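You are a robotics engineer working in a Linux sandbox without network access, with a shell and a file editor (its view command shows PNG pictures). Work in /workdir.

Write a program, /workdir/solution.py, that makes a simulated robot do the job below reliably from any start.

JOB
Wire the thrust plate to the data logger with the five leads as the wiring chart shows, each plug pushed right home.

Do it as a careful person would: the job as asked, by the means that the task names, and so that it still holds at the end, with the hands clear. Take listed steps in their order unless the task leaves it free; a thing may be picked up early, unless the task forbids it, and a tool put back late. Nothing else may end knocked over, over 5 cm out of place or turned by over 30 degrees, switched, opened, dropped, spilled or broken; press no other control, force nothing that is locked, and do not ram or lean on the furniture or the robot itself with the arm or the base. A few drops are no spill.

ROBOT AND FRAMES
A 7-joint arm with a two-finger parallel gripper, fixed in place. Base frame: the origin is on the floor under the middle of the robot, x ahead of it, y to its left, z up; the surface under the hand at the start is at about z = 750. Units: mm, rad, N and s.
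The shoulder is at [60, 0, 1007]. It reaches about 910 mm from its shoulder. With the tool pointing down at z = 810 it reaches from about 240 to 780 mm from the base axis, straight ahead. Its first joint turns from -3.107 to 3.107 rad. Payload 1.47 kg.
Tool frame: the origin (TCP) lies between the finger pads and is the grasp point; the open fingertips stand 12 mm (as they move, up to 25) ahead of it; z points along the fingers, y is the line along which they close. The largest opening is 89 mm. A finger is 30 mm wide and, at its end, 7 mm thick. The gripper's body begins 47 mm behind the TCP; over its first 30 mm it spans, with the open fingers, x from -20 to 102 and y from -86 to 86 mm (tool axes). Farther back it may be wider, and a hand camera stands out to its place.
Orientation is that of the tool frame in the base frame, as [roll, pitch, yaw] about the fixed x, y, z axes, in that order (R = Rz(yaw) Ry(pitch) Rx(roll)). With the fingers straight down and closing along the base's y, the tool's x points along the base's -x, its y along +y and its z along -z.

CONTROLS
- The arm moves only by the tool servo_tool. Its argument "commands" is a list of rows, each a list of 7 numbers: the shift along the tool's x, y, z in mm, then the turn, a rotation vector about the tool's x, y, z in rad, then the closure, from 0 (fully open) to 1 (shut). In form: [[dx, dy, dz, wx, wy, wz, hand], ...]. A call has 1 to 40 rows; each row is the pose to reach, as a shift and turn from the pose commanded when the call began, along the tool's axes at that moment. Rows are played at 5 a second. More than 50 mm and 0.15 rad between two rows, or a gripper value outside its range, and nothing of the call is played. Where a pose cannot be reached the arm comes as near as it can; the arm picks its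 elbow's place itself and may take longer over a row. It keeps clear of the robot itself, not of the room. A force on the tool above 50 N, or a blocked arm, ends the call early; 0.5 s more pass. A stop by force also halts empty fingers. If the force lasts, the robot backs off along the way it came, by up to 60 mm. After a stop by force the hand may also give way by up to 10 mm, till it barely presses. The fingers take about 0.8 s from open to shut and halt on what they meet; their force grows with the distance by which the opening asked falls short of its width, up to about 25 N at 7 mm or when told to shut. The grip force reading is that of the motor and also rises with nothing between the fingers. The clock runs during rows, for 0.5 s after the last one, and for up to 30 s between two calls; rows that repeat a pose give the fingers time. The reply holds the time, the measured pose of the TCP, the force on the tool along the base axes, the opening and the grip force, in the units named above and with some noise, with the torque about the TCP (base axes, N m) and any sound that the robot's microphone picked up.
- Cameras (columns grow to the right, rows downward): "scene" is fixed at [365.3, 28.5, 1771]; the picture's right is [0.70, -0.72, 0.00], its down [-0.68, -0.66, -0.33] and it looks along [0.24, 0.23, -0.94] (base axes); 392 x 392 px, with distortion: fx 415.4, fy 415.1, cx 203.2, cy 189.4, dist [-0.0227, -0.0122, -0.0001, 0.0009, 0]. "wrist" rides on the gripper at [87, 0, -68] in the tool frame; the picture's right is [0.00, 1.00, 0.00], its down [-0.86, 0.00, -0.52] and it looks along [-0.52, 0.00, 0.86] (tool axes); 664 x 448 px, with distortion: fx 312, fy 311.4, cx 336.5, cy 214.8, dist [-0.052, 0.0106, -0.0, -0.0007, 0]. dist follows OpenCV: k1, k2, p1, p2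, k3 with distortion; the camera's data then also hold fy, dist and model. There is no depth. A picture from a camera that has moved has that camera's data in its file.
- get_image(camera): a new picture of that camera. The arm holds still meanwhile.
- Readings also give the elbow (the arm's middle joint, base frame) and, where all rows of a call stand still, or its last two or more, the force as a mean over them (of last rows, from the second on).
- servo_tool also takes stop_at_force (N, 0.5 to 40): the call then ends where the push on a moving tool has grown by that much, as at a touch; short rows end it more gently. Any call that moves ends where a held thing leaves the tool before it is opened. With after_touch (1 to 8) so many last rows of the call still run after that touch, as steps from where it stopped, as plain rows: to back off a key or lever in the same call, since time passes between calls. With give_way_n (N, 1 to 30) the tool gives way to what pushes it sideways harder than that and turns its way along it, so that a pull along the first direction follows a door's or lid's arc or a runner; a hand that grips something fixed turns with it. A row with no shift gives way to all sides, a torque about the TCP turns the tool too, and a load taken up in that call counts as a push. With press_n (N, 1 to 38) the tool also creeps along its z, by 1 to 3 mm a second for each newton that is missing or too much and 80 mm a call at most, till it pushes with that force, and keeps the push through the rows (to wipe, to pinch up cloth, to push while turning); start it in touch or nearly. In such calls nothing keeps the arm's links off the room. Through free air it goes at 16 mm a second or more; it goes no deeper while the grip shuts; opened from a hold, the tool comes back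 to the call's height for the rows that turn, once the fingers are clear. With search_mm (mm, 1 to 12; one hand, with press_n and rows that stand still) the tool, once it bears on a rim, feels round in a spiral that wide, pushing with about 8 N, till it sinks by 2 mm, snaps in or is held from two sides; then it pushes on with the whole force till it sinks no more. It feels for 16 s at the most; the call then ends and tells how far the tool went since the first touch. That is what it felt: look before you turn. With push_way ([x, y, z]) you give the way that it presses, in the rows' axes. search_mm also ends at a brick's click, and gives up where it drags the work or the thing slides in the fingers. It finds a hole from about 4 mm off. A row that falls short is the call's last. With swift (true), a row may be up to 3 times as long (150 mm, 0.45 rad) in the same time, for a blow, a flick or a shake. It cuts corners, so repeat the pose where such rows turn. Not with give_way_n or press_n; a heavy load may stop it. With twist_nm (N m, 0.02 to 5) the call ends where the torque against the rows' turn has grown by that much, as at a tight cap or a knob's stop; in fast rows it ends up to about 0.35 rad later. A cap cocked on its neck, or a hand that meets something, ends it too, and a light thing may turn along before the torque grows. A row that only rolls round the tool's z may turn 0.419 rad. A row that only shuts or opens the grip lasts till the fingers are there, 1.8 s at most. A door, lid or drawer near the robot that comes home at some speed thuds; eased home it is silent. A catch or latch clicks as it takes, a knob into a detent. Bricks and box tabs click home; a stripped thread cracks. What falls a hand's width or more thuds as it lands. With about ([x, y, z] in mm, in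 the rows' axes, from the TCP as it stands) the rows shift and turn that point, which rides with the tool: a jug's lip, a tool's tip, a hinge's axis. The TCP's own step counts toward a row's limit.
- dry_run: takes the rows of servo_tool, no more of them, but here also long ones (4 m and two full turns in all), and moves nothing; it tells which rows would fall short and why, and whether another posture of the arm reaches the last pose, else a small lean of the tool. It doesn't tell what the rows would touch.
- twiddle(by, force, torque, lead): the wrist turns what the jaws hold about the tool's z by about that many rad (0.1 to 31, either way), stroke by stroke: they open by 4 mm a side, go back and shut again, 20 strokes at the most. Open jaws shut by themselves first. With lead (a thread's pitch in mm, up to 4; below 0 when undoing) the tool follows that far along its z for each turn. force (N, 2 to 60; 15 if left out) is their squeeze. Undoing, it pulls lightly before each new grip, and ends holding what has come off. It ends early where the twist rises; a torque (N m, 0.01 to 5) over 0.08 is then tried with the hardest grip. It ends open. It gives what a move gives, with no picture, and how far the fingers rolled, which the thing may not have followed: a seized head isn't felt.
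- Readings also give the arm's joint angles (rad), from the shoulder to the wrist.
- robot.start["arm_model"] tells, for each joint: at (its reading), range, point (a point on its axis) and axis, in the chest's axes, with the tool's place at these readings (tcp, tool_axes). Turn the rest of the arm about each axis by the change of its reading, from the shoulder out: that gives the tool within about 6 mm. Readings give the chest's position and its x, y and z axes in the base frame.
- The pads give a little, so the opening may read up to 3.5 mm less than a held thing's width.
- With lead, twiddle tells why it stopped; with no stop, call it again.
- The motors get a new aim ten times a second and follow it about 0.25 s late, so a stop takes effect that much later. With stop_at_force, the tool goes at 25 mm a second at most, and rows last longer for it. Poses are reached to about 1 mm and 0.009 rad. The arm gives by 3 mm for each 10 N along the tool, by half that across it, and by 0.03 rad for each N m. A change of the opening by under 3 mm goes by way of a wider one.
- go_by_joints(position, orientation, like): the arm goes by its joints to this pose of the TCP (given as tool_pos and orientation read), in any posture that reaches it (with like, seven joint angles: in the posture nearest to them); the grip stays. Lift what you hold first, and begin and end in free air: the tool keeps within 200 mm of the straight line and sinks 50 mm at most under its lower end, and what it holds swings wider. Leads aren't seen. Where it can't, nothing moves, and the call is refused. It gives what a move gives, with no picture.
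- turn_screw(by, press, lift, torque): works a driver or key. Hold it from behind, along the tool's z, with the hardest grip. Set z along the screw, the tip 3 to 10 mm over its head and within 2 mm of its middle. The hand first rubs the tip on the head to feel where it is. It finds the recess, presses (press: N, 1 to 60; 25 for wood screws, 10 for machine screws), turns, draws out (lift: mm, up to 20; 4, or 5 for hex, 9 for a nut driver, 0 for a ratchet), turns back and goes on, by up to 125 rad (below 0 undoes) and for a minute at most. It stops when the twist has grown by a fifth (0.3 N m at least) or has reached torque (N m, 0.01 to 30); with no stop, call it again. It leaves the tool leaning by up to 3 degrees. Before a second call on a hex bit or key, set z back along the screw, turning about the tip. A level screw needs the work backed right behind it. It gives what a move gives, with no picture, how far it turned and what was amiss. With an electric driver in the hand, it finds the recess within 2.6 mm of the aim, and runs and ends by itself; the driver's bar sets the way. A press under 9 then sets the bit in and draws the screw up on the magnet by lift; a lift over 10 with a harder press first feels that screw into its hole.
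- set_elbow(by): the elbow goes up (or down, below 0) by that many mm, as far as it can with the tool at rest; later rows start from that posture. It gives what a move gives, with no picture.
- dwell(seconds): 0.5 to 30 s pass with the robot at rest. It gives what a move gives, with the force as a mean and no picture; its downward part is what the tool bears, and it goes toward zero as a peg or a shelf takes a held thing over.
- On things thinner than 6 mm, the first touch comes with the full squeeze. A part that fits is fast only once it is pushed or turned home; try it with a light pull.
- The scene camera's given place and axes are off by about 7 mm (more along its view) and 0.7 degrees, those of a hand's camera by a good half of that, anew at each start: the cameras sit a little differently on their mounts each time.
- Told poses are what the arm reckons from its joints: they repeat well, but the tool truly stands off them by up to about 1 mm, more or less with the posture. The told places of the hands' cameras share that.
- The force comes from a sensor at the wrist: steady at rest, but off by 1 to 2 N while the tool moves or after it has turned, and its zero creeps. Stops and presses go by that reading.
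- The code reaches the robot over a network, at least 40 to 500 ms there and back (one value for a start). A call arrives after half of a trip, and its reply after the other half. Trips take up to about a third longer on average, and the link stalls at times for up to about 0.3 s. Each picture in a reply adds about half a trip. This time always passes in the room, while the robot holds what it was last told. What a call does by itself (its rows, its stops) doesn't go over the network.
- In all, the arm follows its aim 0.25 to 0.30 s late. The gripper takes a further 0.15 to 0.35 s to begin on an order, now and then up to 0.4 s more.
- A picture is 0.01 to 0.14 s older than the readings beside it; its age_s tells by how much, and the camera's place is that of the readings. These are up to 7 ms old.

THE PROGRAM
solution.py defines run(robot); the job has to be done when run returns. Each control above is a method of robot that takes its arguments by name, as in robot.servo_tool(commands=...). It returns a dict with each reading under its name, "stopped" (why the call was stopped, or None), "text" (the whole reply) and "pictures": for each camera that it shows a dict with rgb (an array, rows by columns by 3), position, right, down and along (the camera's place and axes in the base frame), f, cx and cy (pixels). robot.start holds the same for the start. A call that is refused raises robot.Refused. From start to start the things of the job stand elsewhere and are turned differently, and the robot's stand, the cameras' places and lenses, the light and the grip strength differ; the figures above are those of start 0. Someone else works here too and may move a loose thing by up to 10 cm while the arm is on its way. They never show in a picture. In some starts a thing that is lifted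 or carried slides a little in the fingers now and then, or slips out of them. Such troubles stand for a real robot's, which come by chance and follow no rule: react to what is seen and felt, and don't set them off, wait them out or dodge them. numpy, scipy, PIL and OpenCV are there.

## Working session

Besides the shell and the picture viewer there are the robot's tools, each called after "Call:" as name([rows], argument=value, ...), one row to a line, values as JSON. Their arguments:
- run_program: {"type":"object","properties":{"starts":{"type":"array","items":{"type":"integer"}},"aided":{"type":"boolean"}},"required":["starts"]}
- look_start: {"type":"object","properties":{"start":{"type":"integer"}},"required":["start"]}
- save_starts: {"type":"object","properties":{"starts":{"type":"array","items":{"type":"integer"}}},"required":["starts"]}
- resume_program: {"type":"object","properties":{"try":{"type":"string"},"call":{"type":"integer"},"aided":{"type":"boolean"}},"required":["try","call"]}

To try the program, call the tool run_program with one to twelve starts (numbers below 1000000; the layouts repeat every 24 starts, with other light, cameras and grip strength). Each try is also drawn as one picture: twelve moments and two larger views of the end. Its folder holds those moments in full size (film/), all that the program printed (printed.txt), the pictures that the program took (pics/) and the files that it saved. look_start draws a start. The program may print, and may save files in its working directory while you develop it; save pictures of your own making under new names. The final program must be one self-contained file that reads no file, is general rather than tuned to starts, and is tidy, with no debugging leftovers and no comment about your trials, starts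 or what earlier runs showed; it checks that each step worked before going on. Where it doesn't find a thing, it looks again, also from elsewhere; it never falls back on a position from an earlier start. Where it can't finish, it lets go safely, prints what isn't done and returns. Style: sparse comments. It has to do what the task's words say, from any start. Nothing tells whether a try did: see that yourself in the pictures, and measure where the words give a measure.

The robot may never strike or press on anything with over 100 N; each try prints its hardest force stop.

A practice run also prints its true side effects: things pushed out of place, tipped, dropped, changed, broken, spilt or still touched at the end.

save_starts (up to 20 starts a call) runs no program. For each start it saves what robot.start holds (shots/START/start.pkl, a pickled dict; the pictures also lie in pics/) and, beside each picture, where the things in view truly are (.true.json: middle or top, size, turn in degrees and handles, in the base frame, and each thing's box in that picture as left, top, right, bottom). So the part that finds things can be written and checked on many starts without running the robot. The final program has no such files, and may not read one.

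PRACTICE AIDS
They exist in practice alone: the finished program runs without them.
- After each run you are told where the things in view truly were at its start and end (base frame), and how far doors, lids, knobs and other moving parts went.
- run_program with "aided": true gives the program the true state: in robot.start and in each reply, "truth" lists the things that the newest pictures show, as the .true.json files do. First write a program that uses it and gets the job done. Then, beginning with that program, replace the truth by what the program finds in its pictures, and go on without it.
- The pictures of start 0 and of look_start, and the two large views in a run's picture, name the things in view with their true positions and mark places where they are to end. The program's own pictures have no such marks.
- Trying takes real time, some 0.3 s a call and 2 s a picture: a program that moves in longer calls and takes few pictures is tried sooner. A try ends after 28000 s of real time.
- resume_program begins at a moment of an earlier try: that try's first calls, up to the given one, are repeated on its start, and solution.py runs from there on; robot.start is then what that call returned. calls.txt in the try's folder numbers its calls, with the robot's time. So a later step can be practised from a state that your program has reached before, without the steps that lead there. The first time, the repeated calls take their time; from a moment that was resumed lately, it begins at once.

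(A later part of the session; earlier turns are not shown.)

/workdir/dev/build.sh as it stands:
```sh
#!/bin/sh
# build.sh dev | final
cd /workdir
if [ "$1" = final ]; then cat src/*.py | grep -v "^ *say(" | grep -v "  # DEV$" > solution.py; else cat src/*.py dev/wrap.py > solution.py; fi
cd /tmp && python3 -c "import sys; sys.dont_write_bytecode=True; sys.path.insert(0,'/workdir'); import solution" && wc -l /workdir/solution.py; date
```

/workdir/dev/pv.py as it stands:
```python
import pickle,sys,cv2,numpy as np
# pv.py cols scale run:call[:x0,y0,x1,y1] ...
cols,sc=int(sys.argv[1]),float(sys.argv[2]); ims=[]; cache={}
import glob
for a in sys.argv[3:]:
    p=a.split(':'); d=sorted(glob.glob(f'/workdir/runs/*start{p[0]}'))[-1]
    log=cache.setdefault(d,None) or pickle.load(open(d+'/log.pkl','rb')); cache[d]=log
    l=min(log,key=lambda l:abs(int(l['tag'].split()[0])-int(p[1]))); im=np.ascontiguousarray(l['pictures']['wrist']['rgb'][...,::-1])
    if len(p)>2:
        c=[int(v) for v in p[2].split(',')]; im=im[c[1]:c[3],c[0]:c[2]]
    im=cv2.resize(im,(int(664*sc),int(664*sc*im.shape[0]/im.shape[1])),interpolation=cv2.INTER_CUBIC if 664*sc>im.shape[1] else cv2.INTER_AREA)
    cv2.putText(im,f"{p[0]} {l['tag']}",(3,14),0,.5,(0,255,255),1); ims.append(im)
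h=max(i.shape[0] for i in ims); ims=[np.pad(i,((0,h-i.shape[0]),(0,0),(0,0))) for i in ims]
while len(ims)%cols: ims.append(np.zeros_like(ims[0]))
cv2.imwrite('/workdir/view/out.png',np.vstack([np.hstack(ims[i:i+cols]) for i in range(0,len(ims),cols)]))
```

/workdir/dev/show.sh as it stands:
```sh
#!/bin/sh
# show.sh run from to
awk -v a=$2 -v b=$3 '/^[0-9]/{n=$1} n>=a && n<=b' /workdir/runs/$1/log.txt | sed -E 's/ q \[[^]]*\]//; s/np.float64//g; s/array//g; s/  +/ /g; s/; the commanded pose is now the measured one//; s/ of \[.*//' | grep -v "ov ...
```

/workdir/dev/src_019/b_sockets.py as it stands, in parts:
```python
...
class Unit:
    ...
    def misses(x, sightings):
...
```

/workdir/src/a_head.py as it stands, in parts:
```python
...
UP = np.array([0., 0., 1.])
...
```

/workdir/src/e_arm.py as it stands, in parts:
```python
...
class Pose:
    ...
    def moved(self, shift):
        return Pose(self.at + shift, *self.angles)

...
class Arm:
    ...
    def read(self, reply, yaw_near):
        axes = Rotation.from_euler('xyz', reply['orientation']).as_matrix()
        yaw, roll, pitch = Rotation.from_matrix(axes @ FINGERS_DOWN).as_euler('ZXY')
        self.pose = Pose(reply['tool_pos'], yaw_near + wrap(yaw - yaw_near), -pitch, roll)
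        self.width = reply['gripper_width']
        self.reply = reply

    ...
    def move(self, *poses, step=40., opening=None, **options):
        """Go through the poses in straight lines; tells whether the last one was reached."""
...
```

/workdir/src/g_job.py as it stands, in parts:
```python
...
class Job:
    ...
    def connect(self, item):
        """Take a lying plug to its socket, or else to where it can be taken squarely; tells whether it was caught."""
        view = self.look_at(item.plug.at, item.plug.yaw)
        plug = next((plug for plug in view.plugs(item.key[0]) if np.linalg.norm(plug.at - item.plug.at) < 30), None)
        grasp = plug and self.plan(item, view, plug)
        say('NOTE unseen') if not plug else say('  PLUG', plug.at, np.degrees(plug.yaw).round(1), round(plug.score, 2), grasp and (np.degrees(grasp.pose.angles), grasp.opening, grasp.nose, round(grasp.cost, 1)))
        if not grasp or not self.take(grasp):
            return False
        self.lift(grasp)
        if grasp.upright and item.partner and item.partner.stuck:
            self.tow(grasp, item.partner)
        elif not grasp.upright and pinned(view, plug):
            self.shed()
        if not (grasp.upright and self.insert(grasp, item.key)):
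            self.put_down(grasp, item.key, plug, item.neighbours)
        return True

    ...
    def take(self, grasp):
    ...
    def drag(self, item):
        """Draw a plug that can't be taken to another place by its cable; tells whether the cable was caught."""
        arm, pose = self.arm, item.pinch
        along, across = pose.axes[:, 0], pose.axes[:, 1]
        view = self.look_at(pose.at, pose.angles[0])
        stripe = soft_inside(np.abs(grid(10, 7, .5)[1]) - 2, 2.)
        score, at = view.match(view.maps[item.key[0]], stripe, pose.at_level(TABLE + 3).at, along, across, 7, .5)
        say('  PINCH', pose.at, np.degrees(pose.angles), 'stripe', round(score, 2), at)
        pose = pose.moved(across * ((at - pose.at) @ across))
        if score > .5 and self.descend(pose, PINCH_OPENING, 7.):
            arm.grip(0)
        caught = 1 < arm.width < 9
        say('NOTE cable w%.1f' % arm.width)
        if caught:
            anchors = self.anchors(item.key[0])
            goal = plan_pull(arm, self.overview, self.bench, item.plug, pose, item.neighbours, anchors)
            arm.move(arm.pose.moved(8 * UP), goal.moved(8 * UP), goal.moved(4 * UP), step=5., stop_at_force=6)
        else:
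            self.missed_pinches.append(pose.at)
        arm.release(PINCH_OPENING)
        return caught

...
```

```bash
cd /workdir && dev/show.sh 022_start321 106 116 170; dev/show.sh 022_start319 27 32 170; dev/show.sh 022_start316 147 152 170; python3 dev/pv.py 3 .72 321:83 321:106 321:116 319:27 319:29 319:35 316:147 316:149 316:186
```

```text
106 take_stock>overlook PIC 30
 STOCK {('white', -1): (0.1), ('green', -1): (-0.2), ('red', -1): (-0.1), ('white', 1): (0.3)} [('red', 0.86), ('yellow', 0.89), ('yellow', 0.88), ('green', 0.94), ('blue
 CHOOSE ('red', 1) drag [552.7 522.8 757.5] 95.0
108 drag>look_at PIC 31
 PINCH [490.4 282.2 775.5] [56.6 0. 0. ] stripe 0.97 [490.9 281. 753. ]
109 descend>move t 241.5 [491. 281.6 869. ] [56.6 -0.2 0. ] F [-0.3 -0.2 -0.5] w 12.7 
110 descend>move t 246.3 [492.8 282.7 778.2] [56.5 -0. -0.1] F [ 1.3 -0.3 2.1] w 12.7 stopped in row 20: the force on the tool changed by as much as was asked; the comman
111 drag>grip t 247.7 [492.1 282.5 778. ] [56.5 -0. -0. ] F [-0.6 0.2 1.3] w 2.3 
NOTE cable w2.3
112 drag>move t 254.3 [421.1 185.4 785. ] [56.7 0.2 -0.4] F [3.9 0.7 0.3] w 2.3 stopped in row 29: the force on the tool changed by as much as was asked; the commanded po
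113 release>grip t 255.7 [419.5 186.2 783.4] [56.8 -0.2 -0.2] F [2.2 0.5 0.3] w 12.3 
114 rise>move t 257.3 [423.3 185.6 874.6] [57.1 0.6 -0.5] F [13.3 2.1 -1.6] w 14.0 
116 take_stock>overlook PIC 32
 STOCK {('green', -1): (-0.5), ('red', -1): (0.0), ('white', 1): (1.0)} [('red', 0.94), ('yellow', 0.89), ('yellow', 0.87), ('green', 0.95), ('blue', 0.89), ('blue', 0.88
 CHOOSE ('white', -1) connect [466.4 156.4 757.5] -40.0
27 take_stock>overlook PIC 8
 STOCK {} [('red', 0.93), ('red', 0.91), ('yellow', 0.9), ('yellow', 0.88), ('green', 0.96), ('green', 0.96), ('blue', 0.92), ('blue', 0.91), ('white', 0.97), ('white', 0
 CHOOSE ('white', -1) drag [592.7 -33.7 757.5] -80.0
29 drag>look_at PIC 9
 PINCH [570.2 63.5 775.5] [-71.8 0. 0. ] stripe 0.91 [571.4 56.5 753. ]
30 descend>move t 66.2 [570.1 63.5 870.6] [-71.6 -0.1 0.1] F [-0.2 0.6 0. ] w 13.3 
31 descend>move t 71.1 [568.3 63.9 779.1] [-71.6 -0. -0. ] F [-0.1 0.3 0.7] w 13.5 stopped in row 21: the force on the tool changed by as much as was asked; the commanded
32 drag>grip t 72.5 [568.3 63.9 779.1] [-71.6 -0. -0. ] F [0. 0.3 0. ] w 0.0 
NOTE cable w0.0
147 take_stock>overlook PIC 42
 STOCK {('white', 1): (0.2), ('red', -1): (0.0), ('green', 1): (-0.6), ('white', -1): (1.2), ('blue', -1): (-0.5)} [('red', 0.96), ('yellow', 0.9), ('yellow', 0.88), ('gr
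 CHOOSE ('blue', 1) drag [459.8 504.7 757.5] 92.0
149 drag>look_at PIC 43
 PINCH [463. 429.8 775.5] [92.5 0. 0. ] stripe 1.0 [463.2 422.8 753. ]
150 descend>move t 359.9 [462.7 429.2 870.3] [92.6 0.2 0. ] F [-0.4 0. 0.1] w 12.9 
151 descend>move t 364.6 [464. 430.6 779.3] [92.6 0.2 0. ] F [-0.1 0. 0.9] w 12.9 stopped in row 20: the force on the tool changed by as much as was asked; the commanded 
152 drag>grip t 366.2 [464. 430.5 779.3] [92.6 0.2 0. ] F [-0.1 -0.2 0.4] w 0.4 
NOTE cable w0.4
```

View /workdir/view/out.png

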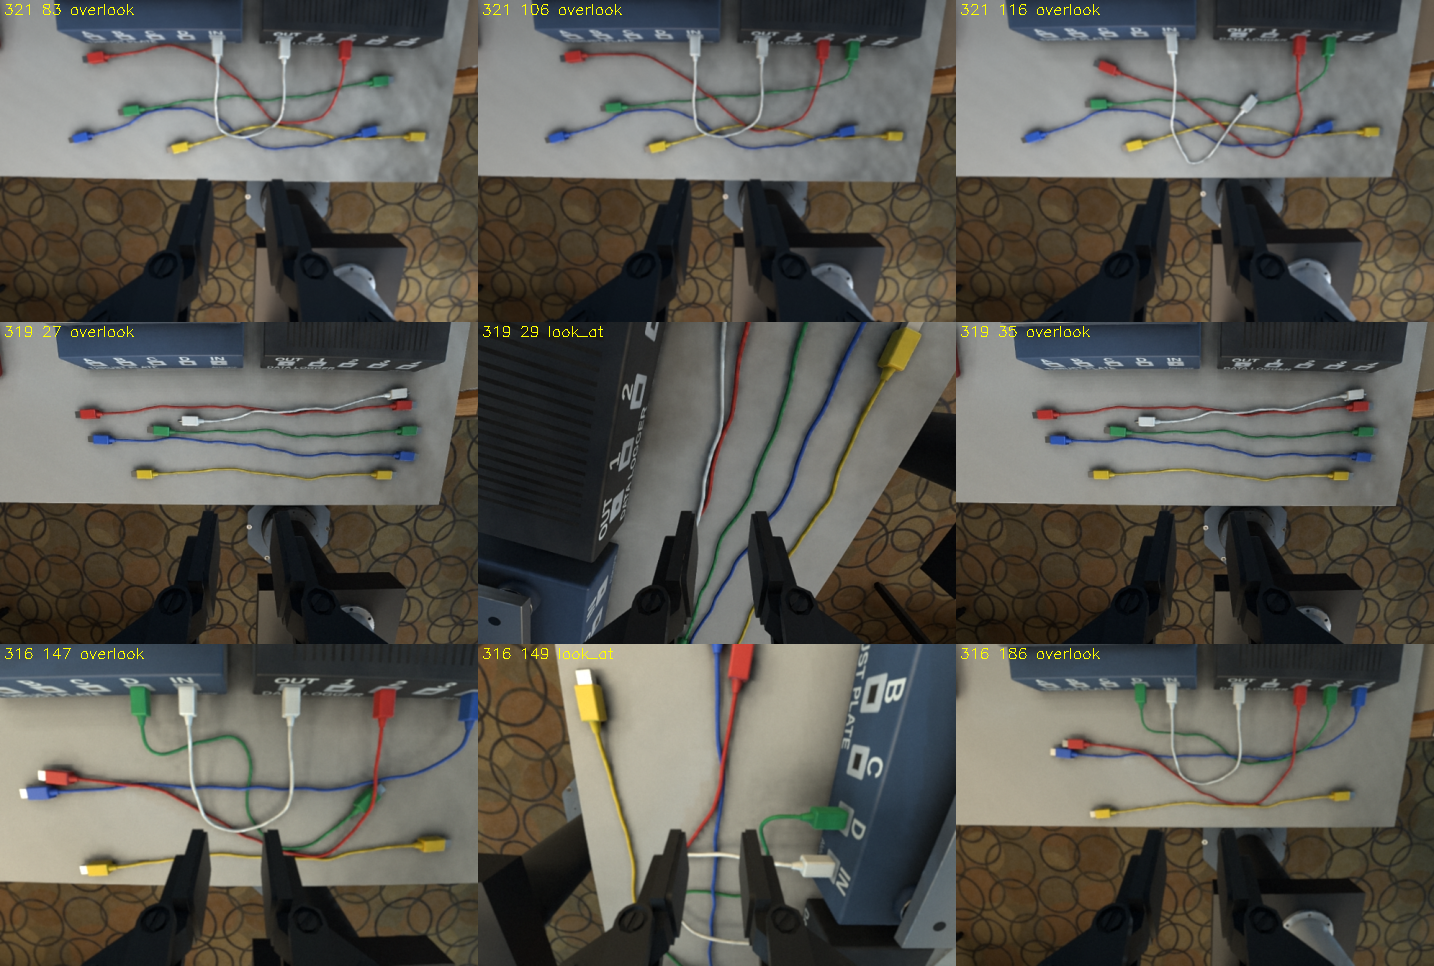

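```bash
cd /workdir && python3 - <<'E'
def sub(f,a,b):
    s=open(f).read(); assert s.count(a)==1,(f,a,s.count(a)); open(f,'w').write(s.replace(a,b))
g='src/g_job.py'
sub(g,"""            arm.move(arm.pose.moved(8 * UP), goal.moved(8 * UP), goal.moved(4 * UP), step=5., stop_at_force=6)
""","""            if not arm.move(arm.pose.moved(8 * UP), goal.moved(8 * UP), goal.moved(4 * UP), step=5., stop_at_force=5):
                way = (arm.pose.at - pose.at) * [1, 1, 0]
                arm.move(arm.pose.moved(-way * 25 / max(np.linalg.norm(way), 25)), step=10.)  # slacken what has caught
""")
sub(g,"""        if not grasp or not self.take(grasp):
            return False
""","""        if plug and not grasp:
            self.misses[item.key] += 1  # counts double, as a second look would show the same
        if not grasp or not self.take(grasp):
            return False
""")
E
cat src/*.py | grep -v "^ *say(" | awk 'length>120{print length": "$0}'; dev/build.sh dev
```

```text
1194 /workdir/solution.py
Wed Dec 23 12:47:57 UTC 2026
```

Call:
run_program(starts=[326,327,328,329,330,331,332,333,334,335,340,345])

```text
start 326: the program ran to its end; ended at 625 s after 252 calls; force stops 0; side effects: none; picture: runs/023_start326/film.png
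truly, at the start (base frame, mm): white lead middle [508.0, 216.0, 758.0]; white plug middle [517.0, 409.0, 758.0], turned 105.0 degrees; white plug middle [482.0, 25.0, 758.0], turned -109.0 degrees; red lead middle [558.0, 206.0, 753.0]; red plug middle [544.0, 494.0, 757.0], turned -164.0 degrees; red plug middle [545.0, -84.0, 757.0], turned 2.0 degrees; green lead middle [469.0, 211.0, 753.0]; green plug middle [480.0, 445.0, 757.0], turned 177.0 degrees; green plug middle [458.0, -23.0, 757.0], turned -3.0 degrees; blue lead middle [431.0, 229.0, 753.0]; blue plug middle [456.0, 522.0, 757.0], turned 175.0 degrees; blue plug middle [406.0, -64.0, 757.0], turned -5.0 degrees; yellow lead middle [365.0, 241.0, 753.0]; yellow plug middle [359.0, 476.0, 757.0], turned -178.0 degrees; yellow plug middle [371.0, 7.0, 757.0], turned 2.0 degrees; mug middle [640.0, -320.0, 972.0], turned -120.0 degrees
truly, at the end (base frame, mm): white lead middle [464.0, 243.0, 774.0]; white plug middle [567.0, 296.0, 784.0], turned -134.0 degrees; white plug middle [567.0, 184.0, 785.0], turned -18.0 degrees; red lead middle [459.0, 298.0, 763.0]; red plug middle [569.0, 504.0, 784.0], turned 90.0 degrees; red plug middle [568.0, 80.0, 784.0], turned 89.0 degrees; green lead middle [477.0, 187.0, 764.0]; green plug middle [569.0, 348.0, 784.0], turned 90.0 degrees; green plug middle [568.0, 28.0, 784.0], turned 89.0 degrees; blue lead middle [462.0, 187.0, 762.0]; blue plug middle [568.0, 400.0, 784.0], turned 90.0 degrees; blue plug middle [568.0, -24.0, 785.0], turned 90.0 degrees; yellow lead middle [476.0, 289.0, 768.0]; yellow plug middle [569.0, 452.0, 785.0], turned 90.0 degrees; yellow plug middle [568.0, 132.0, 785.0], turned 90.0 degrees

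start 327: the program ran to its end; ended at 524 s after 234 calls; force stops 0; side effects: none; picture: runs/023_start327/film.png
truly, at the start (base frame, mm): white lead middle [497.0, 190.0, 753.0]; white plug middle [503.0, 382.0, 759.0], turned 177.0 degrees; white plug middle [504.0, -3.0, 757.0], turned 3.0 degrees; red lead middle [471.0, 209.0, 753.0]; red plug middle [446.0, 502.0, 757.0], turned -177.0 degrees; red plug middle [497.0, -85.0, 757.0], turned 5.0 degrees; green lead middle [368.0, 77.0, 753.0]; green plug middle [417.0, 307.0, 757.0], turned 168.0 degrees; green plug middle [316.0, -152.0, 757.0], turned -14.0 degrees; blue lead middle [439.0, 254.0, 753.0]; blue plug middle [510.0, 537.0, 757.0], turned 174.0 degrees; blue plug middle [375.0, -31.0, 757.0], turned -14.0 degrees; yellow lead middle [319.0, 197.0, 753.0]; yellow plug middle [314.0, 431.0, 757.0], turned -179.0 degrees; yellow plug middle [323.0, -37.0, 757.0], turned 1.0 degrees
truly, at the end (base frame, mm): white lead middle [416.0, 183.0, 767.0]; white plug middle [517.0, 246.0, 785.0], turned 90.0 degrees; white plug middle [517.0, 134.0, 784.0], turned 90.0 degrees; red lead middle [414.0, 237.0, 763.0]; red plug middle [518.0, 454.0, 784.0], turned 90.0 degrees; red plug middle [518.0, 30.0, 785.0], turned 90.0 degrees; green lead middle [425.0, 135.0, 772.0]; green plug middle [518.0, 298.0, 784.0], turned 91.0 degrees; green plug middle [518.0, -22.0, 785.0], turned 90.0 degrees; blue lead middle [411.0, 140.0, 764.0]; blue plug middle [518.0, 350.0, 784.0], turned 90.0 degrees; blue plug middle [518.0, -74.0, 785.0], turned 90.0 degrees; yellow lead middle [425.0, 238.0, 773.0]; yellow plug middle [518.0, 402.0, 785.0], turned 90.0 degrees; yellow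 plug middle [518.0, 82.0, 785.0], turned 90.0 degrees

start 328: the program ran to its end; ended at 452 s after 196 calls; force stops 0; side effects: none; picture: runs/023_start328/film.png
truly, at the start (base frame, mm): white lead middle [559.0, 242.0, 753.0]; white plug middle [573.0, 433.0, 757.0], turned 178.0 degrees; white plug middle [547.0, 50.0, 757.0], turned -1.0 degrees; red lead middle [536.0, 364.0, 753.0]; red plug middle [569.0, 657.0, 757.0], turned 174.0 degrees; red plug middle [504.0, 71.0, 757.0], turned -6.0 degrees; green lead middle [457.0, 357.0, 753.0]; green plug middle [471.0, 591.0, 757.0], turned 177.0 degrees; green plug middle [443.0, 123.0, 757.0], turned -3.0 degrees; blue lead middle [487.0, 307.0, 753.0]; blue plug middle [525.0, 599.0, 757.0], turned 173.0 degrees; blue plug middle [449.0, 15.0, 757.0], turned -7.0 degrees; yellow lead middle [368.0, 248.0, 753.0]; yellow plug middle [357.0, 482.0, 757.0], turned -177.0 degrees; yellow plug middle [379.0, 14.0, 757.0], turned 3.0 degrees
truly, at the end (base frame, mm): white lead middle [468.0, 274.0, 768.0]; white plug middle [566.0, 346.0, 785.0], turned 90.0 degrees; white plug middle [567.0, 234.0, 784.0], turned 90.0 degrees; red lead middle [461.0, 340.0, 763.0]; red plug middle [568.0, 554.0, 785.0], turned 90.0 degrees; red plug middle [568.0, 130.0, 785.0], turned 90.0 degrees; green lead middle [474.0, 235.0, 772.0]; green plug middle [568.0, 397.0, 784.0], turned 91.0 degrees; green plug middle [568.0, 78.0, 784.0], turned 90.0 degrees; blue lead middle [465.0, 243.0, 762.0]; blue plug middle [568.0, 450.0, 784.0], turned 90.0 degrees; blue plug middle [568.0, 26.0, 784.0], turned 90.0 degrees; yellow lead middle [476.0, 338.0, 772.0]; yellow plug middle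 [569.0, 502.0, 785.0], turned 90.0 degrees; yellow plug middle [568.0, 182.0, 785.0], turned 90.0 degrees

start 329: the program ran to its end; ended at 391 s after 192 calls; force stops 0; side effects: none; picture: runs/023_start329/film.png
truly, at the start (base frame, mm): white lead middle [540.0, 318.0, 753.0]; white plug middle [542.0, 511.0, 757.0], turned 179.0 degrees; white plug middle [538.0, 125.0, 757.0], turned -1.0 degrees; red lead middle [508.0, 310.0, 753.0]; red plug middle [499.0, 604.0, 757.0], turned -178.0 degrees; red plug middle [516.0, 15.0, 757.0], turned 2.0 degrees; green lead middle [477.0, 284.0, 753.0]; green plug middle [478.0, 519.0, 757.0], turned 180.0 degrees; green plug middle [475.0, 50.0, 757.0], turned 0.0 degrees; blue lead middle [454.0, 249.0, 753.0]; blue plug middle [438.0, 544.0, 757.0], turned -177.0 degrees; blue plug middle [469.0, -45.0, 757.0], turned 3.0 degrees; yellow lead middle [392.0, 292.0, 753.0]; yellow plug middle [389.0, 527.0, 757.0], turned -179.0 degrees; yellow plug middle [396.0, 58.0, 757.0], turned 1.0 degrees
truly, at the end (base frame, mm): white lead middle [465.0, 286.0, 768.0]; white plug middle [567.0, 346.0, 785.0], turned 90.0 degrees; white plug middle [566.0, 234.0, 785.0], turned 90.0 degrees; red lead middle [472.0, 330.0, 763.0]; red plug middle [568.0, 554.0, 785.0], turned 90.0 degrees; red plug middle [568.0, 130.0, 784.0], turned 90.0 degrees; green lead middle [478.0, 240.0, 765.0]; green plug middle [568.0, 398.0, 784.0], turned 90.0 degrees; green plug middle [568.0, 78.0, 785.0], turned 90.0 degrees; blue lead middle [464.0, 233.0, 763.0]; blue plug middle [568.0, 450.0, 785.0], turned 90.0 degrees; blue plug middle [569.0, 26.0, 784.0], turned 90.0 degrees; yellow lead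 middle [475.0, 338.0, 772.0]; yellow plug middle [568.0, 502.0, 785.0], turned 90.0 degrees; yellow plug middle [568.0, 182.0, 785.0], turned 90.0 degrees

start 330: the program ran to its end; ended at 437 s after 205 calls; force stops 0; side effects: none; picture: runs/023_start330/film.png
truly, at the start (base frame, mm): white lead middle [537.0, 318.0, 753.0]; white plug middle [529.0, 511.0, 757.0], turned -178.0 degrees; white plug middle [546.0, 126.0, 757.0], turned 2.0 degrees; red lead middle [502.0, 307.0, 753.0]; red plug middle [499.0, 602.0, 757.0], turned -179.0 degrees; red plug middle [506.0, 13.0, 757.0], turned 1.0 degrees; green lead middle [469.0, 291.0, 753.0]; green plug middle [474.0, 525.0, 757.0], turned 179.0 degrees; green plug middle [464.0, 56.0, 757.0], turned -1.0 degrees; blue lead middle [415.0, 306.0, 753.0]; blue plug middle [421.0, 600.0, 757.0], turned 179.0 degrees; blue plug middle [410.0, 11.0, 757.0], turned -1.0 degrees; yellow lead middle [377.0, 290.0, 753.0]; yellow plug middle [378.0, 525.0, 757.0], turned 180.0 degrees; yellow plug middle [376.0, 56.0, 757.0], turned 0.0 degrees
truly, at the end (base frame, mm): white lead middle [468.0, 328.0, 767.0]; white plug middle [566.0, 396.0, 785.0], turned 90.0 degrees; white plug middle [567.0, 284.0, 785.0], turned 90.0 degrees; red lead middle [472.0, 379.0, 763.0]; red plug middle [568.0, 604.0, 785.0], turned 90.0 degrees; red plug middle [568.0, 180.0, 784.0], turned 90.0 degrees; green lead middle [477.0, 291.0, 765.0]; green plug middle [568.0, 448.0, 784.0], turned 91.0 degrees; green plug middle [568.0, 128.0, 785.0], turned 90.0 degrees; blue lead middle [458.0, 290.0, 764.0]; blue plug middle [568.0, 500.0, 784.0], turned 91.0 degrees; blue plug middle [568.0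, 76.0, 784.0], turned 90.0 degrees; yellow lead middle [475.0, 389.0, 772.0]; yellow plug middle [568.0, 552.0, 785.0], turned 90.0 degrees; yellow plug middle [568.0, 232.0, 785.0], turned 90.0 degrees

start 331: the program ran to its end; ended at 1421 s after 532 calls; force stops 0; side effects: none; picture: runs/023_start331/film.png
truly, at the start (base frame, mm): white lead middle [546.0, 221.0, 754.0]; white plug middle [544.0, 401.0, 760.0], turned -157.0 degrees; white plug middle [534.0, 38.0, 757.0], turned 11.0 degrees; red lead middle [541.0, 228.0, 753.0]; red plug middle [516.0, 521.0, 757.0], turned -176.0 degrees; red plug middle [561.0, -66.0, 757.0], turned 4.0 degrees; green lead middle [411.0, 203.0, 754.0]; green plug middle [455.0, 433.0, 757.0], turned 169.0 degrees; green plug middle [369.0, -28.0, 757.0], turned -9.0 degrees; blue lead middle [470.0, 352.0, 753.0]; blue plug middle [504.0, 644.0, 757.0], turned 173.0 degrees; blue plug middle [435.0, 59.0, 757.0], turned -7.0 degrees; yellow lead middle [384.0, 191.0, 753.0]; yellow plug middle [362.0, 424.0, 757.0], turned -174.0 degrees; yellow plug middle [409.0, -41.0, 757.0], turned 4.0 degrees
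truly, at the end (base frame, mm): white lead middle [466.0, 283.0, 765.0]; white plug middle [567.0, 346.0, 784.0], turned 90.0 degrees; white plug middle [566.0, 234.0, 784.0], turned 91.0 degrees; red lead middle [491.0, 323.0, 763.0]; red plug middle [568.0, 554.0, 784.0], turned 90.0 degrees; red plug middle [568.0, 130.0, 784.0], turned 89.0 degrees; green lead middle [398.0, 241.0, 755.0]; green plug middle [423.0, 466.0, 758.0], turned 53.0 degrees; green plug middle [430.0, 9.0, 758.0], turned -157.0 degrees; blue lead middle [461.0, 236.0, 762.0]; blue plug middle [568.0, 450.0, 784.0], turned 91.0 degrees; blue plug middle [568.0, 26.0, 784.0], turned 89.0 degrees; yellow lead middle [475.0, 338.0, 770.0]; yellow plug middle [568.0, 502.0, 784.0], turned 91.0 degrees; yellow plug middle [568.0, 182.0, 784.0], turned 90.0 degrees
Not done: the green plug is not home in socket 3.
Not done: the green plug is not home in socket D.

start 332: the program ran to its end; ended at 400 s after 197 calls; force stops 0; side effects: none; picture: runs/023_start332/film.png
truly, at the start (base frame, mm): white lead middle [593.0, 246.0, 753.0]; white plug middle [600.0, 438.0, 757.0], turned -180.0 degrees; white plug middle [571.0, 54.0, 759.0], turned -10.0 degrees; red lead middle [567.0, 284.0, 753.0]; red plug middle [568.0, 577.0, 757.0], turned -179.0 degrees; red plug middle [577.0, -7.0, 757.0], turned -8.0 degrees; green lead middle [514.0, 270.0, 753.0]; green plug middle [519.0, 504.0, 757.0], turned 179.0 degrees; green plug middle [508.0, 36.0, 757.0], turned -1.0 degrees; blue lead middle [481.0, 236.0, 753.0]; blue plug middle [467.0, 531.0, 757.0], turned -177.0 degrees; blue plug middle [495.0, -58.0, 757.0], turned 3.0 degrees; yellow lead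 middle [407.0, 281.0, 753.0]; yellow plug middle [411.0, 515.0, 757.0], turned 179.0 degrees; yellow plug middle [404.0, 46.0, 757.0], turned -1.0 degrees; mug middle [690.0, -320.0, 972.0], turned -120.0 degrees
truly, at the end (base frame, mm): white lead middle [516.0, 232.0, 768.0]; white plug middle [617.0, 296.0, 785.0], turned 90.0 degrees; white plug middle [616.0, 184.0, 785.0], turned 90.0 degrees; red lead middle [513.0, 289.0, 762.0]; red plug middle [619.0, 504.0, 784.0], turned 90.0 degrees; red plug middle [618.0, 80.0, 784.0], turned 89.0 degrees; green lead middle [526.0, 185.0, 769.0]; green plug middle [618.0, 348.0, 785.0], turned 90.0 degrees; green plug middle [618.0, 28.0, 785.0], turned 90.0 degrees; blue lead middle [510.0, 186.0, 764.0]; blue plug middle [618.0, 400.0, 785.0], turned 90.0 degrees; blue plug middle [618.0, -24.0, 785.0], turned 90.0 degrees; yellow lead middle [525.0, 289.0, 773.0]; yellow plug middle [618.0, 452.0, 785.0], turned 90.0 degrees; yellow plug middle [618.0, 132.0, 785.0], turned 90.0 degrees

start 333: the program ran to its end; ended at 447 s after 207 calls; force stops 0; side effects: none; picture: runs/023_start333/film.png
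truly, at the start (base frame, mm): white lead middle [515.0, 238.0, 753.0]; white plug middle [529.0, 431.0, 757.0], turned 175.0 degrees; white plug middle [486.0, 47.0, 757.0], turned -15.0 degrees; red lead middle [533.0, 254.0, 753.0]; red plug middle [540.0, 548.0, 757.0], turned 179.0 degrees; red plug middle [525.0, -40.0, 757.0], turned -4.0 degrees; green lead middle [462.0, 270.0, 754.0]; green plug middle [474.0, 504.0, 757.0], turned 177.0 degrees; green plug middle [426.0, 38.0, 758.0], turned -16.0 degrees; blue lead middle [447.0, 204.0, 753.0]; blue plug middle [423.0, 498.0, 757.0], turned -175.0 degrees; blue plug middle [474.0, -89.0, 757.0], turned 5.0 degrees; yellow lead middle [391.0, 169.0, 753.0]; yellow plug middle [375.0, 403.0, 757.0], turned -176.0 degrees; yellow plug middle [406.0, -65.0, 757.0], turned 4.0 degrees; mug middle [640.0, -320.0, 972.0], turned -120.0 degrees
truly, at the end (base frame, mm): white lead middle [465.0, 236.0, 767.0]; white plug middle [567.0, 296.0, 784.0], turned 90.0 degrees; white plug middle [567.0, 184.0, 784.0], turned 91.0 degrees; red lead middle [465.0, 289.0, 762.0]; red plug middle [568.0, 504.0, 784.0], turned 90.0 degrees; red plug middle [568.0, 80.0, 784.0], turned 90.0 degrees; green lead middle [476.0, 185.0, 768.0]; green plug middle [568.0, 348.0, 784.0], turned 91.0 degrees; green plug middle [568.0, 28.0, 785.0], turned 90.0 degrees; blue lead middle [461.0, 185.0, 763.0]; blue plug middle [568.0, 400.0, 784.0], turned 90.0 degrees; blue plug middle [568.0, -24.0, 784.0], turned 89.0 degrees; yellow lead middle [475.0, 289.0, 773.0]; yellow plug middle [568.0, 452.0, 785.0], turned 90.0 degrees; yellow plug middle [568.0, 132.0, 784.0], turned 90.0 degrees

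start 334: the program ran to its end; ended at 502 s after 226 calls; force stops 1, the hardest at 50 N; side effects: none; picture: runs/023_start334/film.png
truly, at the start (base frame, mm): white lead middle [594.0, 261.0, 753.0]; white plug middle [605.0, 453.0, 757.0], turned 177.0 degrees; white plug middle [584.0, 68.0, 757.0], turned -3.0 degrees; red lead middle [568.0, 289.0, 753.0]; red plug middle [575.0, 583.0, 757.0], turned 179.0 degrees; red plug middle [562.0, -6.0, 757.0], turned -1.0 degrees; green lead middle [512.0, 225.0, 753.0]; green plug middle [520.0, 459.0, 757.0], turned 178.0 degrees; green plug middle [504.0, -9.0, 757.0], turned -2.0 degrees; blue lead middle [474.0, 269.0, 753.0]; blue plug middle [482.0, 563.0, 757.0], turned 179.0 degrees; blue plug middle [467.0, -26.0, 757.0], turned -1.0 degrees; yellow lead middle [437.0, 268.0, 753.0]; yellow plug middle [439.0, 502.0, 757.0], turned 179.0 degrees; yellow plug middle [434.0, 33.0, 757.0], turned -1.0 degrees
truly, at the end (base frame, mm): white lead middle [517.0, 227.0, 768.0]; white plug middle [617.0, 296.0, 784.0], turned 90.0 degrees; white plug middle [616.0, 184.0, 785.0], turned 90.0 degrees; red lead middle [513.0, 278.0, 765.0]; red plug middle [618.0, 503.0, 784.0], turned 92.0 degrees; red plug middle [618.0, 80.0, 784.0], turned 89.0 degrees; green lead middle [527.0, 184.0, 765.0]; green plug middle [619.0, 347.0, 784.0], turned 91.0 degrees; green plug middle [618.0, 28.0, 784.0], turned 90.0 degrees; blue lead middle [508.0, 191.0, 764.0]; blue plug middle [618.0, 400.0, 784.0], turned 91.0 degrees; blue plug middle [618.0, -24.0, 784.0], turned 89.0 degrees; yellow lead middle [525.0, 288.0, 773.0]; yellow plug middle [618.0, 452.0, 784.0], turned 91.0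 degrees; yellow plug middle [618.0, 131.0, 785.0], turned 91.0 degrees

start 335: the program ran to its end; ended at 564 s after 222 calls; force stops 0; side effects: none; picture: runs/023_start335/film.png
truly, at the start (base frame, mm): white lead middle [521.0, 181.0, 755.0]; white plug middle [528.0, 372.0, 757.0], turned 176.0 degrees; white plug middle [564.0, 3.0, 758.0], turned 34.0 degrees; red lead middle [533.0, 208.0, 753.0]; red plug middle [553.0, 499.0, 757.0], turned 177.0 degrees; red plug middle [528.0, -83.0, 757.0], turned 1.0 degrees; green lead middle [455.0, 290.0, 753.0]; green plug middle [456.0, 524.0, 757.0], turned 180.0 degrees; green plug middle [455.0, 55.0, 757.0], turned 0.0 degrees; blue lead middle [431.0, 259.0, 753.0]; blue plug middle [421.0, 553.0, 757.0], turned -178.0 degrees; blue plug middle [441.0, -35.0, 757.0], turned 2.0 degrees; yellow lead middle [383.0, 229.0, 753.0]; yellow plug middle [369.0, 463.0, 757.0], turned -177.0 degrees; yellow plug middle [396.0, -5.0, 757.0], turned 3.0 degrees
truly, at the end (base frame, mm): white lead middle [469.0, 228.0, 765.0]; white plug middle [567.0, 296.0, 784.0], turned 90.0 degrees; white plug middle [566.0, 184.0, 785.0], turned 91.0 degrees; red lead middle [473.0, 291.0, 765.0]; red plug middle [568.0, 504.0, 784.0], turned 90.0 degrees; red plug middle [569.0, 80.0, 784.0], turned 90.0 degrees; green lead middle [475.0, 193.0, 769.0]; green plug middle [568.0, 348.0, 784.0], turned 90.0 degrees; green plug middle [568.0, 28.0, 785.0], turned 88.0 degrees; blue lead middle [460.0, 187.0, 764.0]; blue plug middle [568.0, 400.0, 785.0], turned 90.0 degrees; blue plug middle [568.0, -24.0, 784.0], turned 89.0 degrees; yellow lead middle [478.0, 282.0, 771.0]; yellow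 plug middle [569.0, 452.0, 785.0], turned 90.0 degrees; yellow plug middle [569.0, 132.0, 784.0], turned 90.0 degrees

start 340: the program ran to its end; ended at 474 s after 218 calls; force stops 0; side effects: none; picture: runs/023_start340/film.png
truly, at the start (base frame, mm): white lead middle [548.0, 227.0, 754.0]; white plug middle [517.0, 414.0, 757.0], turned -162.0 degrees; white plug middle [550.0, 35.0, 757.0], turned 0.0 degrees; red lead middle [544.0, 315.0, 753.0]; red plug middle [587.0, 606.0, 757.0], turned 171.0 degrees; red plug middle [479.0, 27.0, 757.0], turned -16.0 degrees; green lead middle [479.0, 310.0, 753.0]; green plug middle [502.0, 542.0, 757.0], turned 176.0 degrees; green plug middle [458.0, 77.0, 757.0], turned -6.0 degrees; blue lead middle [495.0, 250.0, 753.0]; blue plug middle [455.0, 541.0, 757.0], turned -177.0 degrees; blue plug middle [540.0, -41.0, 757.0], turned 4.0 degrees; yellow lead middle [371.0, 204.0, 753.0]; yellow plug middle [353.0, 438.0, 757.0], turned -175.0 degrees; yellow plug middle [390.0, -30.0, 757.0], turned 5.0 degrees
truly, at the end (base frame, mm): white lead middle [467.0, 243.0, 767.0]; white plug middle [567.0, 296.0, 784.0], turned 90.0 degrees; white plug middle [565.0, 183.0, 785.0], turned 91.0 degrees; red lead middle [460.0, 287.0, 763.0]; red plug middle [568.0, 503.0, 784.0], turned 91.0 degrees; red plug middle [568.0, 80.0, 784.0], turned 89.0 degrees; green lead middle [475.0, 187.0, 767.0]; green plug middle [568.0, 348.0, 784.0], turned 90.0 degrees; green plug middle [568.0, 28.0, 784.0], turned 90.0 degrees; blue lead middle [464.0, 186.0, 766.0]; blue plug middle [568.0, 400.0, 784.0], turned 91.0 degrees; blue plug middle [568.0, -24.0, 784.0], turned 90.0 degrees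; yellow lead middle [475.0, 289.0, 774.0]; yellow plug middle [568.0, 452.0, 785.0], turned 90.0 degrees; yellow plug middle [568.0, 132.0, 784.0], turned 90.0 degrees

start 345: the program ran to its end; ended at 528 s after 248 calls; force stops 0; side effects: none; picture: runs/023_start345/film.png
truly, at the start (base frame, mm): white lead middle [522.0, 265.0, 753.0]; white plug middle [518.0, 458.0, 757.0], turned -179.0 degrees; white plug middle [526.0, 73.0, 757.0], turned 1.0 degrees; red lead middle [555.0, 228.0, 753.0]; red plug middle [554.0, 522.0, 757.0], turned -180.0 degrees; red plug middle [557.0, -67.0, 757.0], turned 0.0 degrees; green lead middle [490.0, 229.0, 753.0]; green plug middle [459.0, 462.0, 757.0], turned -172.0 degrees; green plug middle [521.0, -3.0, 757.0], turned 8.0 degrees; blue lead middle [425.0, 288.0, 753.0]; blue plug middle [407.0, 566.0, 757.0], turned -167.0 degrees; blue plug middle [427.0, 8.0, 758.0], turned 15.0 degrees; yellow lead middle [418.0, 143.0, 754.0]; yellow plug middle [390.0, 372.0, 757.0], turned -167.0 degrees; yellow plug middle [419.0, -90.0, 757.0], turned 2.0 degrees
truly, at the end (base frame, mm): white lead middle [466.0, 234.0, 769.0]; white plug middle [567.0, 296.0, 784.0], turned 90.0 degrees; white plug middle [566.0, 184.0, 784.0], turned 90.0 degrees; red lead middle [461.0, 287.0, 762.0]; red plug middle [568.0, 504.0, 784.0], turned 91.0 degrees; red plug middle [568.0, 80.0, 784.0], turned 89.0 degrees; green lead middle [478.0, 184.0, 764.0]; green plug middle [569.0, 348.0, 784.0], turned 90.0 degrees; green plug middle [568.0, 28.0, 784.0], turned 90.0 degrees; blue lead middle [469.0, 192.0, 766.0]; blue plug middle [568.0, 400.0, 785.0], turned 90.0 degrees; blue plug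 middle [568.0, -24.0, 785.0], turned 89.0 degrees; yellow lead middle [481.0, 282.0, 765.0]; yellow plug middle [569.0, 452.0, 784.0], turned 90.0 degrees; yellow plug middle [569.0, 132.0, 784.0], turned 90.0 degrees
```

```bash
cd /workdir; python3 dev/sum.py 023 | sed 's/descend>move STOP the force on the tool change/dSTOP/g' | cut -c1-1500
```

```text
023_start326 625s w+@13 w15.1 | r-@29 PUTDOWN | r-@43 | r+@58 | [64 lift>move STOP the held thing left the tool] | r+@68 PUTDOWN | w-@81 | [85 dSTOP] | w-@88 | [92 dSTOP] | w-@95 PINCH cable w2.9 | g-@105 | r+@120 PUTDOWN | g+@133 | b+@148 | b-@164 | r+@187 | w-@205 w15.1 | y-@220 | y+@236
023_start327 523s w+@13 w19.5 PUTDOWN | w-@27 PINCH | [31 dSTOP] cable w3.5 | w-@38 | w+@53 | b+@69 PUTDOWN | b+@83 | r+@99 | r-@115 PUTDOWN | r-@128 | g+@143 | b-@159 | g-@175 PUTDOWN | g-@188 | y-@203 | y+@218
023_start328 452s w-@13 PUTDOWN | w-@26 TOW | w+@43 | r+@58 PUTDOWN | b+@71 | g+@87 | r+@102 | r-@118 | g-@133 | b-@149 | y-@164 | y+@180
023_start329 391s w-@13 PUTDOWN | w-@26 | w+@41 PUTDOWN | w+@54 | r-@69 | g+@84 | g-@100 | r+@115 | b-@131 | b+@146 | y-@161 | y+@176
023_start330 436s w-@13 PUTDOWN | w-@26 | w+@41 PUTDOWN | w+@54 | r-@69 | g+@84 | g-@100 | r+@115 PUTDOWN | r+@128 | b+@144 | b-@159 | y-@174 | y+@189
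023_start331 1420s r-@13 | r+@28 | w+@43 | w-@59 | g+@74 pop push[ 8.2 -6.7  2.5]NO PUTDOWN | r+@94 | g+@109 w14.8 push[-13.2  -2.2   3.5]NO PUTDOWN | g+@128 w16.0 push[-13.4   6.3   3.7]NO PUTDOWN | b-@147 | b+@162 | g+@177 w15.2 push[-12.1  -6.7   5.9]NO PUTDOWN | g-@196 w14.8 push[-10.6   1.3   3.4]NO PUTDOWN | g-@215 w14.8 push[-9.9 -5.2  1.5]NO PUTDOWN | g-@234 w15.2 push[-9.4 -2.7  4.8]NO PUTDOWN | y-@253 | g-@268 w14.8 push[-10.  -15.3  -2. ]NO PUTDOWN | y+@287 | g+@303 w15.2 push[-12.3  -5.8  -0.9]NO PUTDOWN | g-@322 w15.2 push[-9.9 -3.8  6.9]NO PUTDOWN | g-@341 w14.8 push[-10.   -2.3   4.4]NO PUTDOWN | g+@360 w15.2 push[-12.2 -10.4  -4. ]NO PUTDOWN | g-@379 w14.8 push[-10.   -3.6   2.8]NO PUTDOWN | g+@398 w15.2 push[-12.2   1.3   6.9]NO PUTDOWN | g-@417 w15.2 push[-10.8  -1.2   9.1]NO PUTDOWN | g+@436 w14.8 push[-12.    0.7   7.3]NO PUTDOWN | g-@455 w15.2 push[-10.3  -4.2   7.5]NO PUTDOWN | g+@474 w15.2 push[-11.8  -8.8  -6.2]NO PUTDOWN | g-@493 w15.2 push[-10.4  -4.8   6.7]NO PUTDOWN | g+@512 w15.2 push[-12.1  -3.3   6.3]NO PUTDOWN
023_start332 399s w+@13 PUTDOWN | w+@27 | w-@43 | [47 dSTOP] | r-@58 PUTDOWN | r-@71 | g+@87 | r+@103 | g-@119 | b-@134 | b+@150 | y+@166 | y-@182
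023_start333 446s w-@13 | w+@28 | r+@43 PUTDOWN | r-@56 PUTDOWN | r-@69 | r+@84 PUTDOWN | g+@97 | r+@113 REACH126 | g-@129 | b-@144 | b+@160 | y-@176 | y+@191
023_start334 501s w+@13 w19.2 PUTDOWN | w+@27 | w-@43 PINCH | [47 dSTOP] cable w3.2 | w-@53 | r-@68 | r+@83 PUTDOWN | r+@96 | g-@120 | g+@135 | [140 take>grip STOP the force on the tool passed] | [143 insert>move STOP the held thing left the tool] PUTDOWN | g+@149 | b+@164 | b-@180 | y+@195 | y-@211
023_start335 563s w+@13 PUTDOWN | w+@26 TOW | r+@44 PINCH cable w3.2 | w-@54 PINCH | [58 dSTOP] cable w0.8 | w-@62 PINCH cable w3.2 | r+@72 | g+@87 | r-@103 PINCH cable w2.8 | w-@113 | r-@128 | g-@144 | b-@159 | b+@175 | y-@191 | y+@206
023_start340 473s r+@13 nograsp | w+@17 | w-@33 PINCH | [37 dSTOP] cable w2.7 | w-@43 push[-5.  -2.1 -0.2]NO | [57 insert>wedged STOP the force on the tool change] | r-@63 TOW | r+@83 PUTDOWN | g+@96 | b-@111 PUTDOWN | r+@124 | b+@140 | b-@156 | g-@171 | y-@187 | y+@202
023_start345 527s w+@13 | w-@29 PINCH cable w3.6 | w-@40 | r-@55 PUTDOWN | r-@68 push[-3.7  0.4  2.5]NO | [81 insert>wedged STOP the force on the tool change] push[-2.6  0.4  2.5]NO | r+@95 PUTDOWN | r+@108 | g-@124 | g+@144 nograsp | g+@152 PINCH | [156 dSTOP] cable w0.0 | g+@160 PINCH cable w3.2 | g+@171 | y-@187 | y+@202 | b-@218 | b+@233
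```

```bash
cd /workdir && dev/show.sh 023_start331 74 93 190; dev/show.sh 023_start334 135 143 170 | sed 's/{.stops so.*//'; python3 dev/pv.py 3 .72 331:74 331:81 331:83 331:94 331:111 331:116 334:135 334:137 334:142
```

```text
74 take_stock>overlook PIC 21
 STOCK {('red', 1): (-0.3), ('white', -1): (0.8), ('red', -1): (-0.5), ('white', 1): (0.3)} [('yellow', 0.9), ('yellow', 0.86), ('green', 0.97), ('green', 0.93), ('blue', 0.92), ('blue', 0.9
 CHOOSE ('green', 1) connect [453.8 431.8 757.5] 81.0
76 connect>look_at PIC 22
 PLUG [453.3 431.5 757.5] 79.6 0.98 (([79.6, 2.3, -0. ]), 27.0, ([21.1, 0. , 23. ]), (1.5))
77 descend>move t 173.3 [451.4 424.1 869.7] [79.4 2.5 0.1] F [ 0. -0.1 0.1] w 26.9 
78 descend>move t 178.1 [452.8 424. 779.7] [79.6 2.3 0. ] F [-0.2 0.1 0.2] w 26.9 
79 take>grip t 181.4 [452.9 424. 779.8] [79.6 2.4 -0. ] F [0.2 0.5 0. ] w 17.6 
80 lift>move t 182.9 [452.6 424.3 830.6] [79.6 2.4 -0. ] F [ 0.3 0.7 -0.4] w 17.6 
81 connect>lift PIC 23
82 insert>move t 186.8 [514.4 400.1 830.4] [ 0.1 2.2 -0.1] F [-0.1 4.9 -0.5] w 17.6 
83 connect>insert PIC 24
84 insert>move t 188.6 [536.8 398. 807.4] [ 0.1 2.2 -0. ] F [-1.6 5. 0.8] w 17.6 
85 push_home>push t 199.8 [566.6 390.7 808.8] [ 0. -0.2 -4.3] F [-3.6 -0.6 4.6] w 17.6 stopped in row 2: it sank and bears again, or is held from two sides {'the tool went since the first to
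 PUSH ('green', 1) off [ 8.2 -6.7 2.5] None
86 wedged>move t 200.9 [566.4 390.8 808.7] [-0.1 -0.1 -4.3] F [-0.7 -1.5 2.3] w 17.6 
87 insert>wedged t 203.9 [559.6 391.3 808.2] [ 0. -0.2 -4.3] F [0. 0. 0.] w 17.6 
88 insert>move t 206.0 [514.6 397.5 829.9] [-0.1 2.1 -0.2] F [ 0.1 0. -0.1] w 17.6 
89 put_down>move t 209.8 [432.2 422.9 830.4] [79.4 2.3 -0.1] F [-0.2 -0.2 -0.3] w 17.6 
90 put_down>move t 212.9 [432.1 423.4 780.2] [79.4 2.3 -0.1] F [-0.1 0.2 0. ] w 17.6 
91 release>grip t 214.4 [432.1 423.4 780.4] [79.4 2.3 -0.1] F [-0.1 0. 0.1] w 26.9 
92 rise>move t 216.1 [431.7 423. 875.1] [79.3 2.4 -0.1] F [-0.1 -0.1 -0.2] w 26.9 
135 take_stock>overlook PIC 37
 STOCK {('white', -1): (1.7), ('white', 1): (0.6), ('red', -1): (-0.2), ('green', -1): (-0.7), ('red', 1): (0.0)} [('yellow', 0.91), ('yellow', 0.88), ('green', 0.94), ('
 CHOOSE ('green', 1) connect [522.8 426.8 757.5] 79.0
137 connect>look_at PIC 38
 PLUG [521.5 426.7 757.5] 78.1 0.94 (([78.1, 2.3, -0. ]), 27.0, ([21.1, 0. , 23. ]), (1.7))
138 descend>move t 303.2 [519.7 419.9 871.3] [78.2 2.5 -0.1] F [-0.3 0.6 -0.3] w 26.9 
139 descend>move t 307.9 [519.7 418.6 779.1] [78.1 2.2 0.3] F [ 0.3 -0.4 1. ] w 26.9 
140 take>grip t 309.3 [519.4 418.3 779.7] [78.1 2.2 0.4] F [ 1.8 -0.4 0.5] w 17.6 stopped in row 1: the force on the tool passed its limit at 50 N (the readings are from 
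141 lift>move t 310.8 [519.7 418.8 830.8] [78.1 2.2 0.4] F [ 0.9 -0.8 -0.2] w 17.6 
142 connect>lift PIC 39
143 insert>move t 313.1 [540. 387.7 830. ] [42.8 2.2 0.1] F [ 1.1 0.4 -0.1] w 17.3 stopped in row 8: the held thing left the tool 
```

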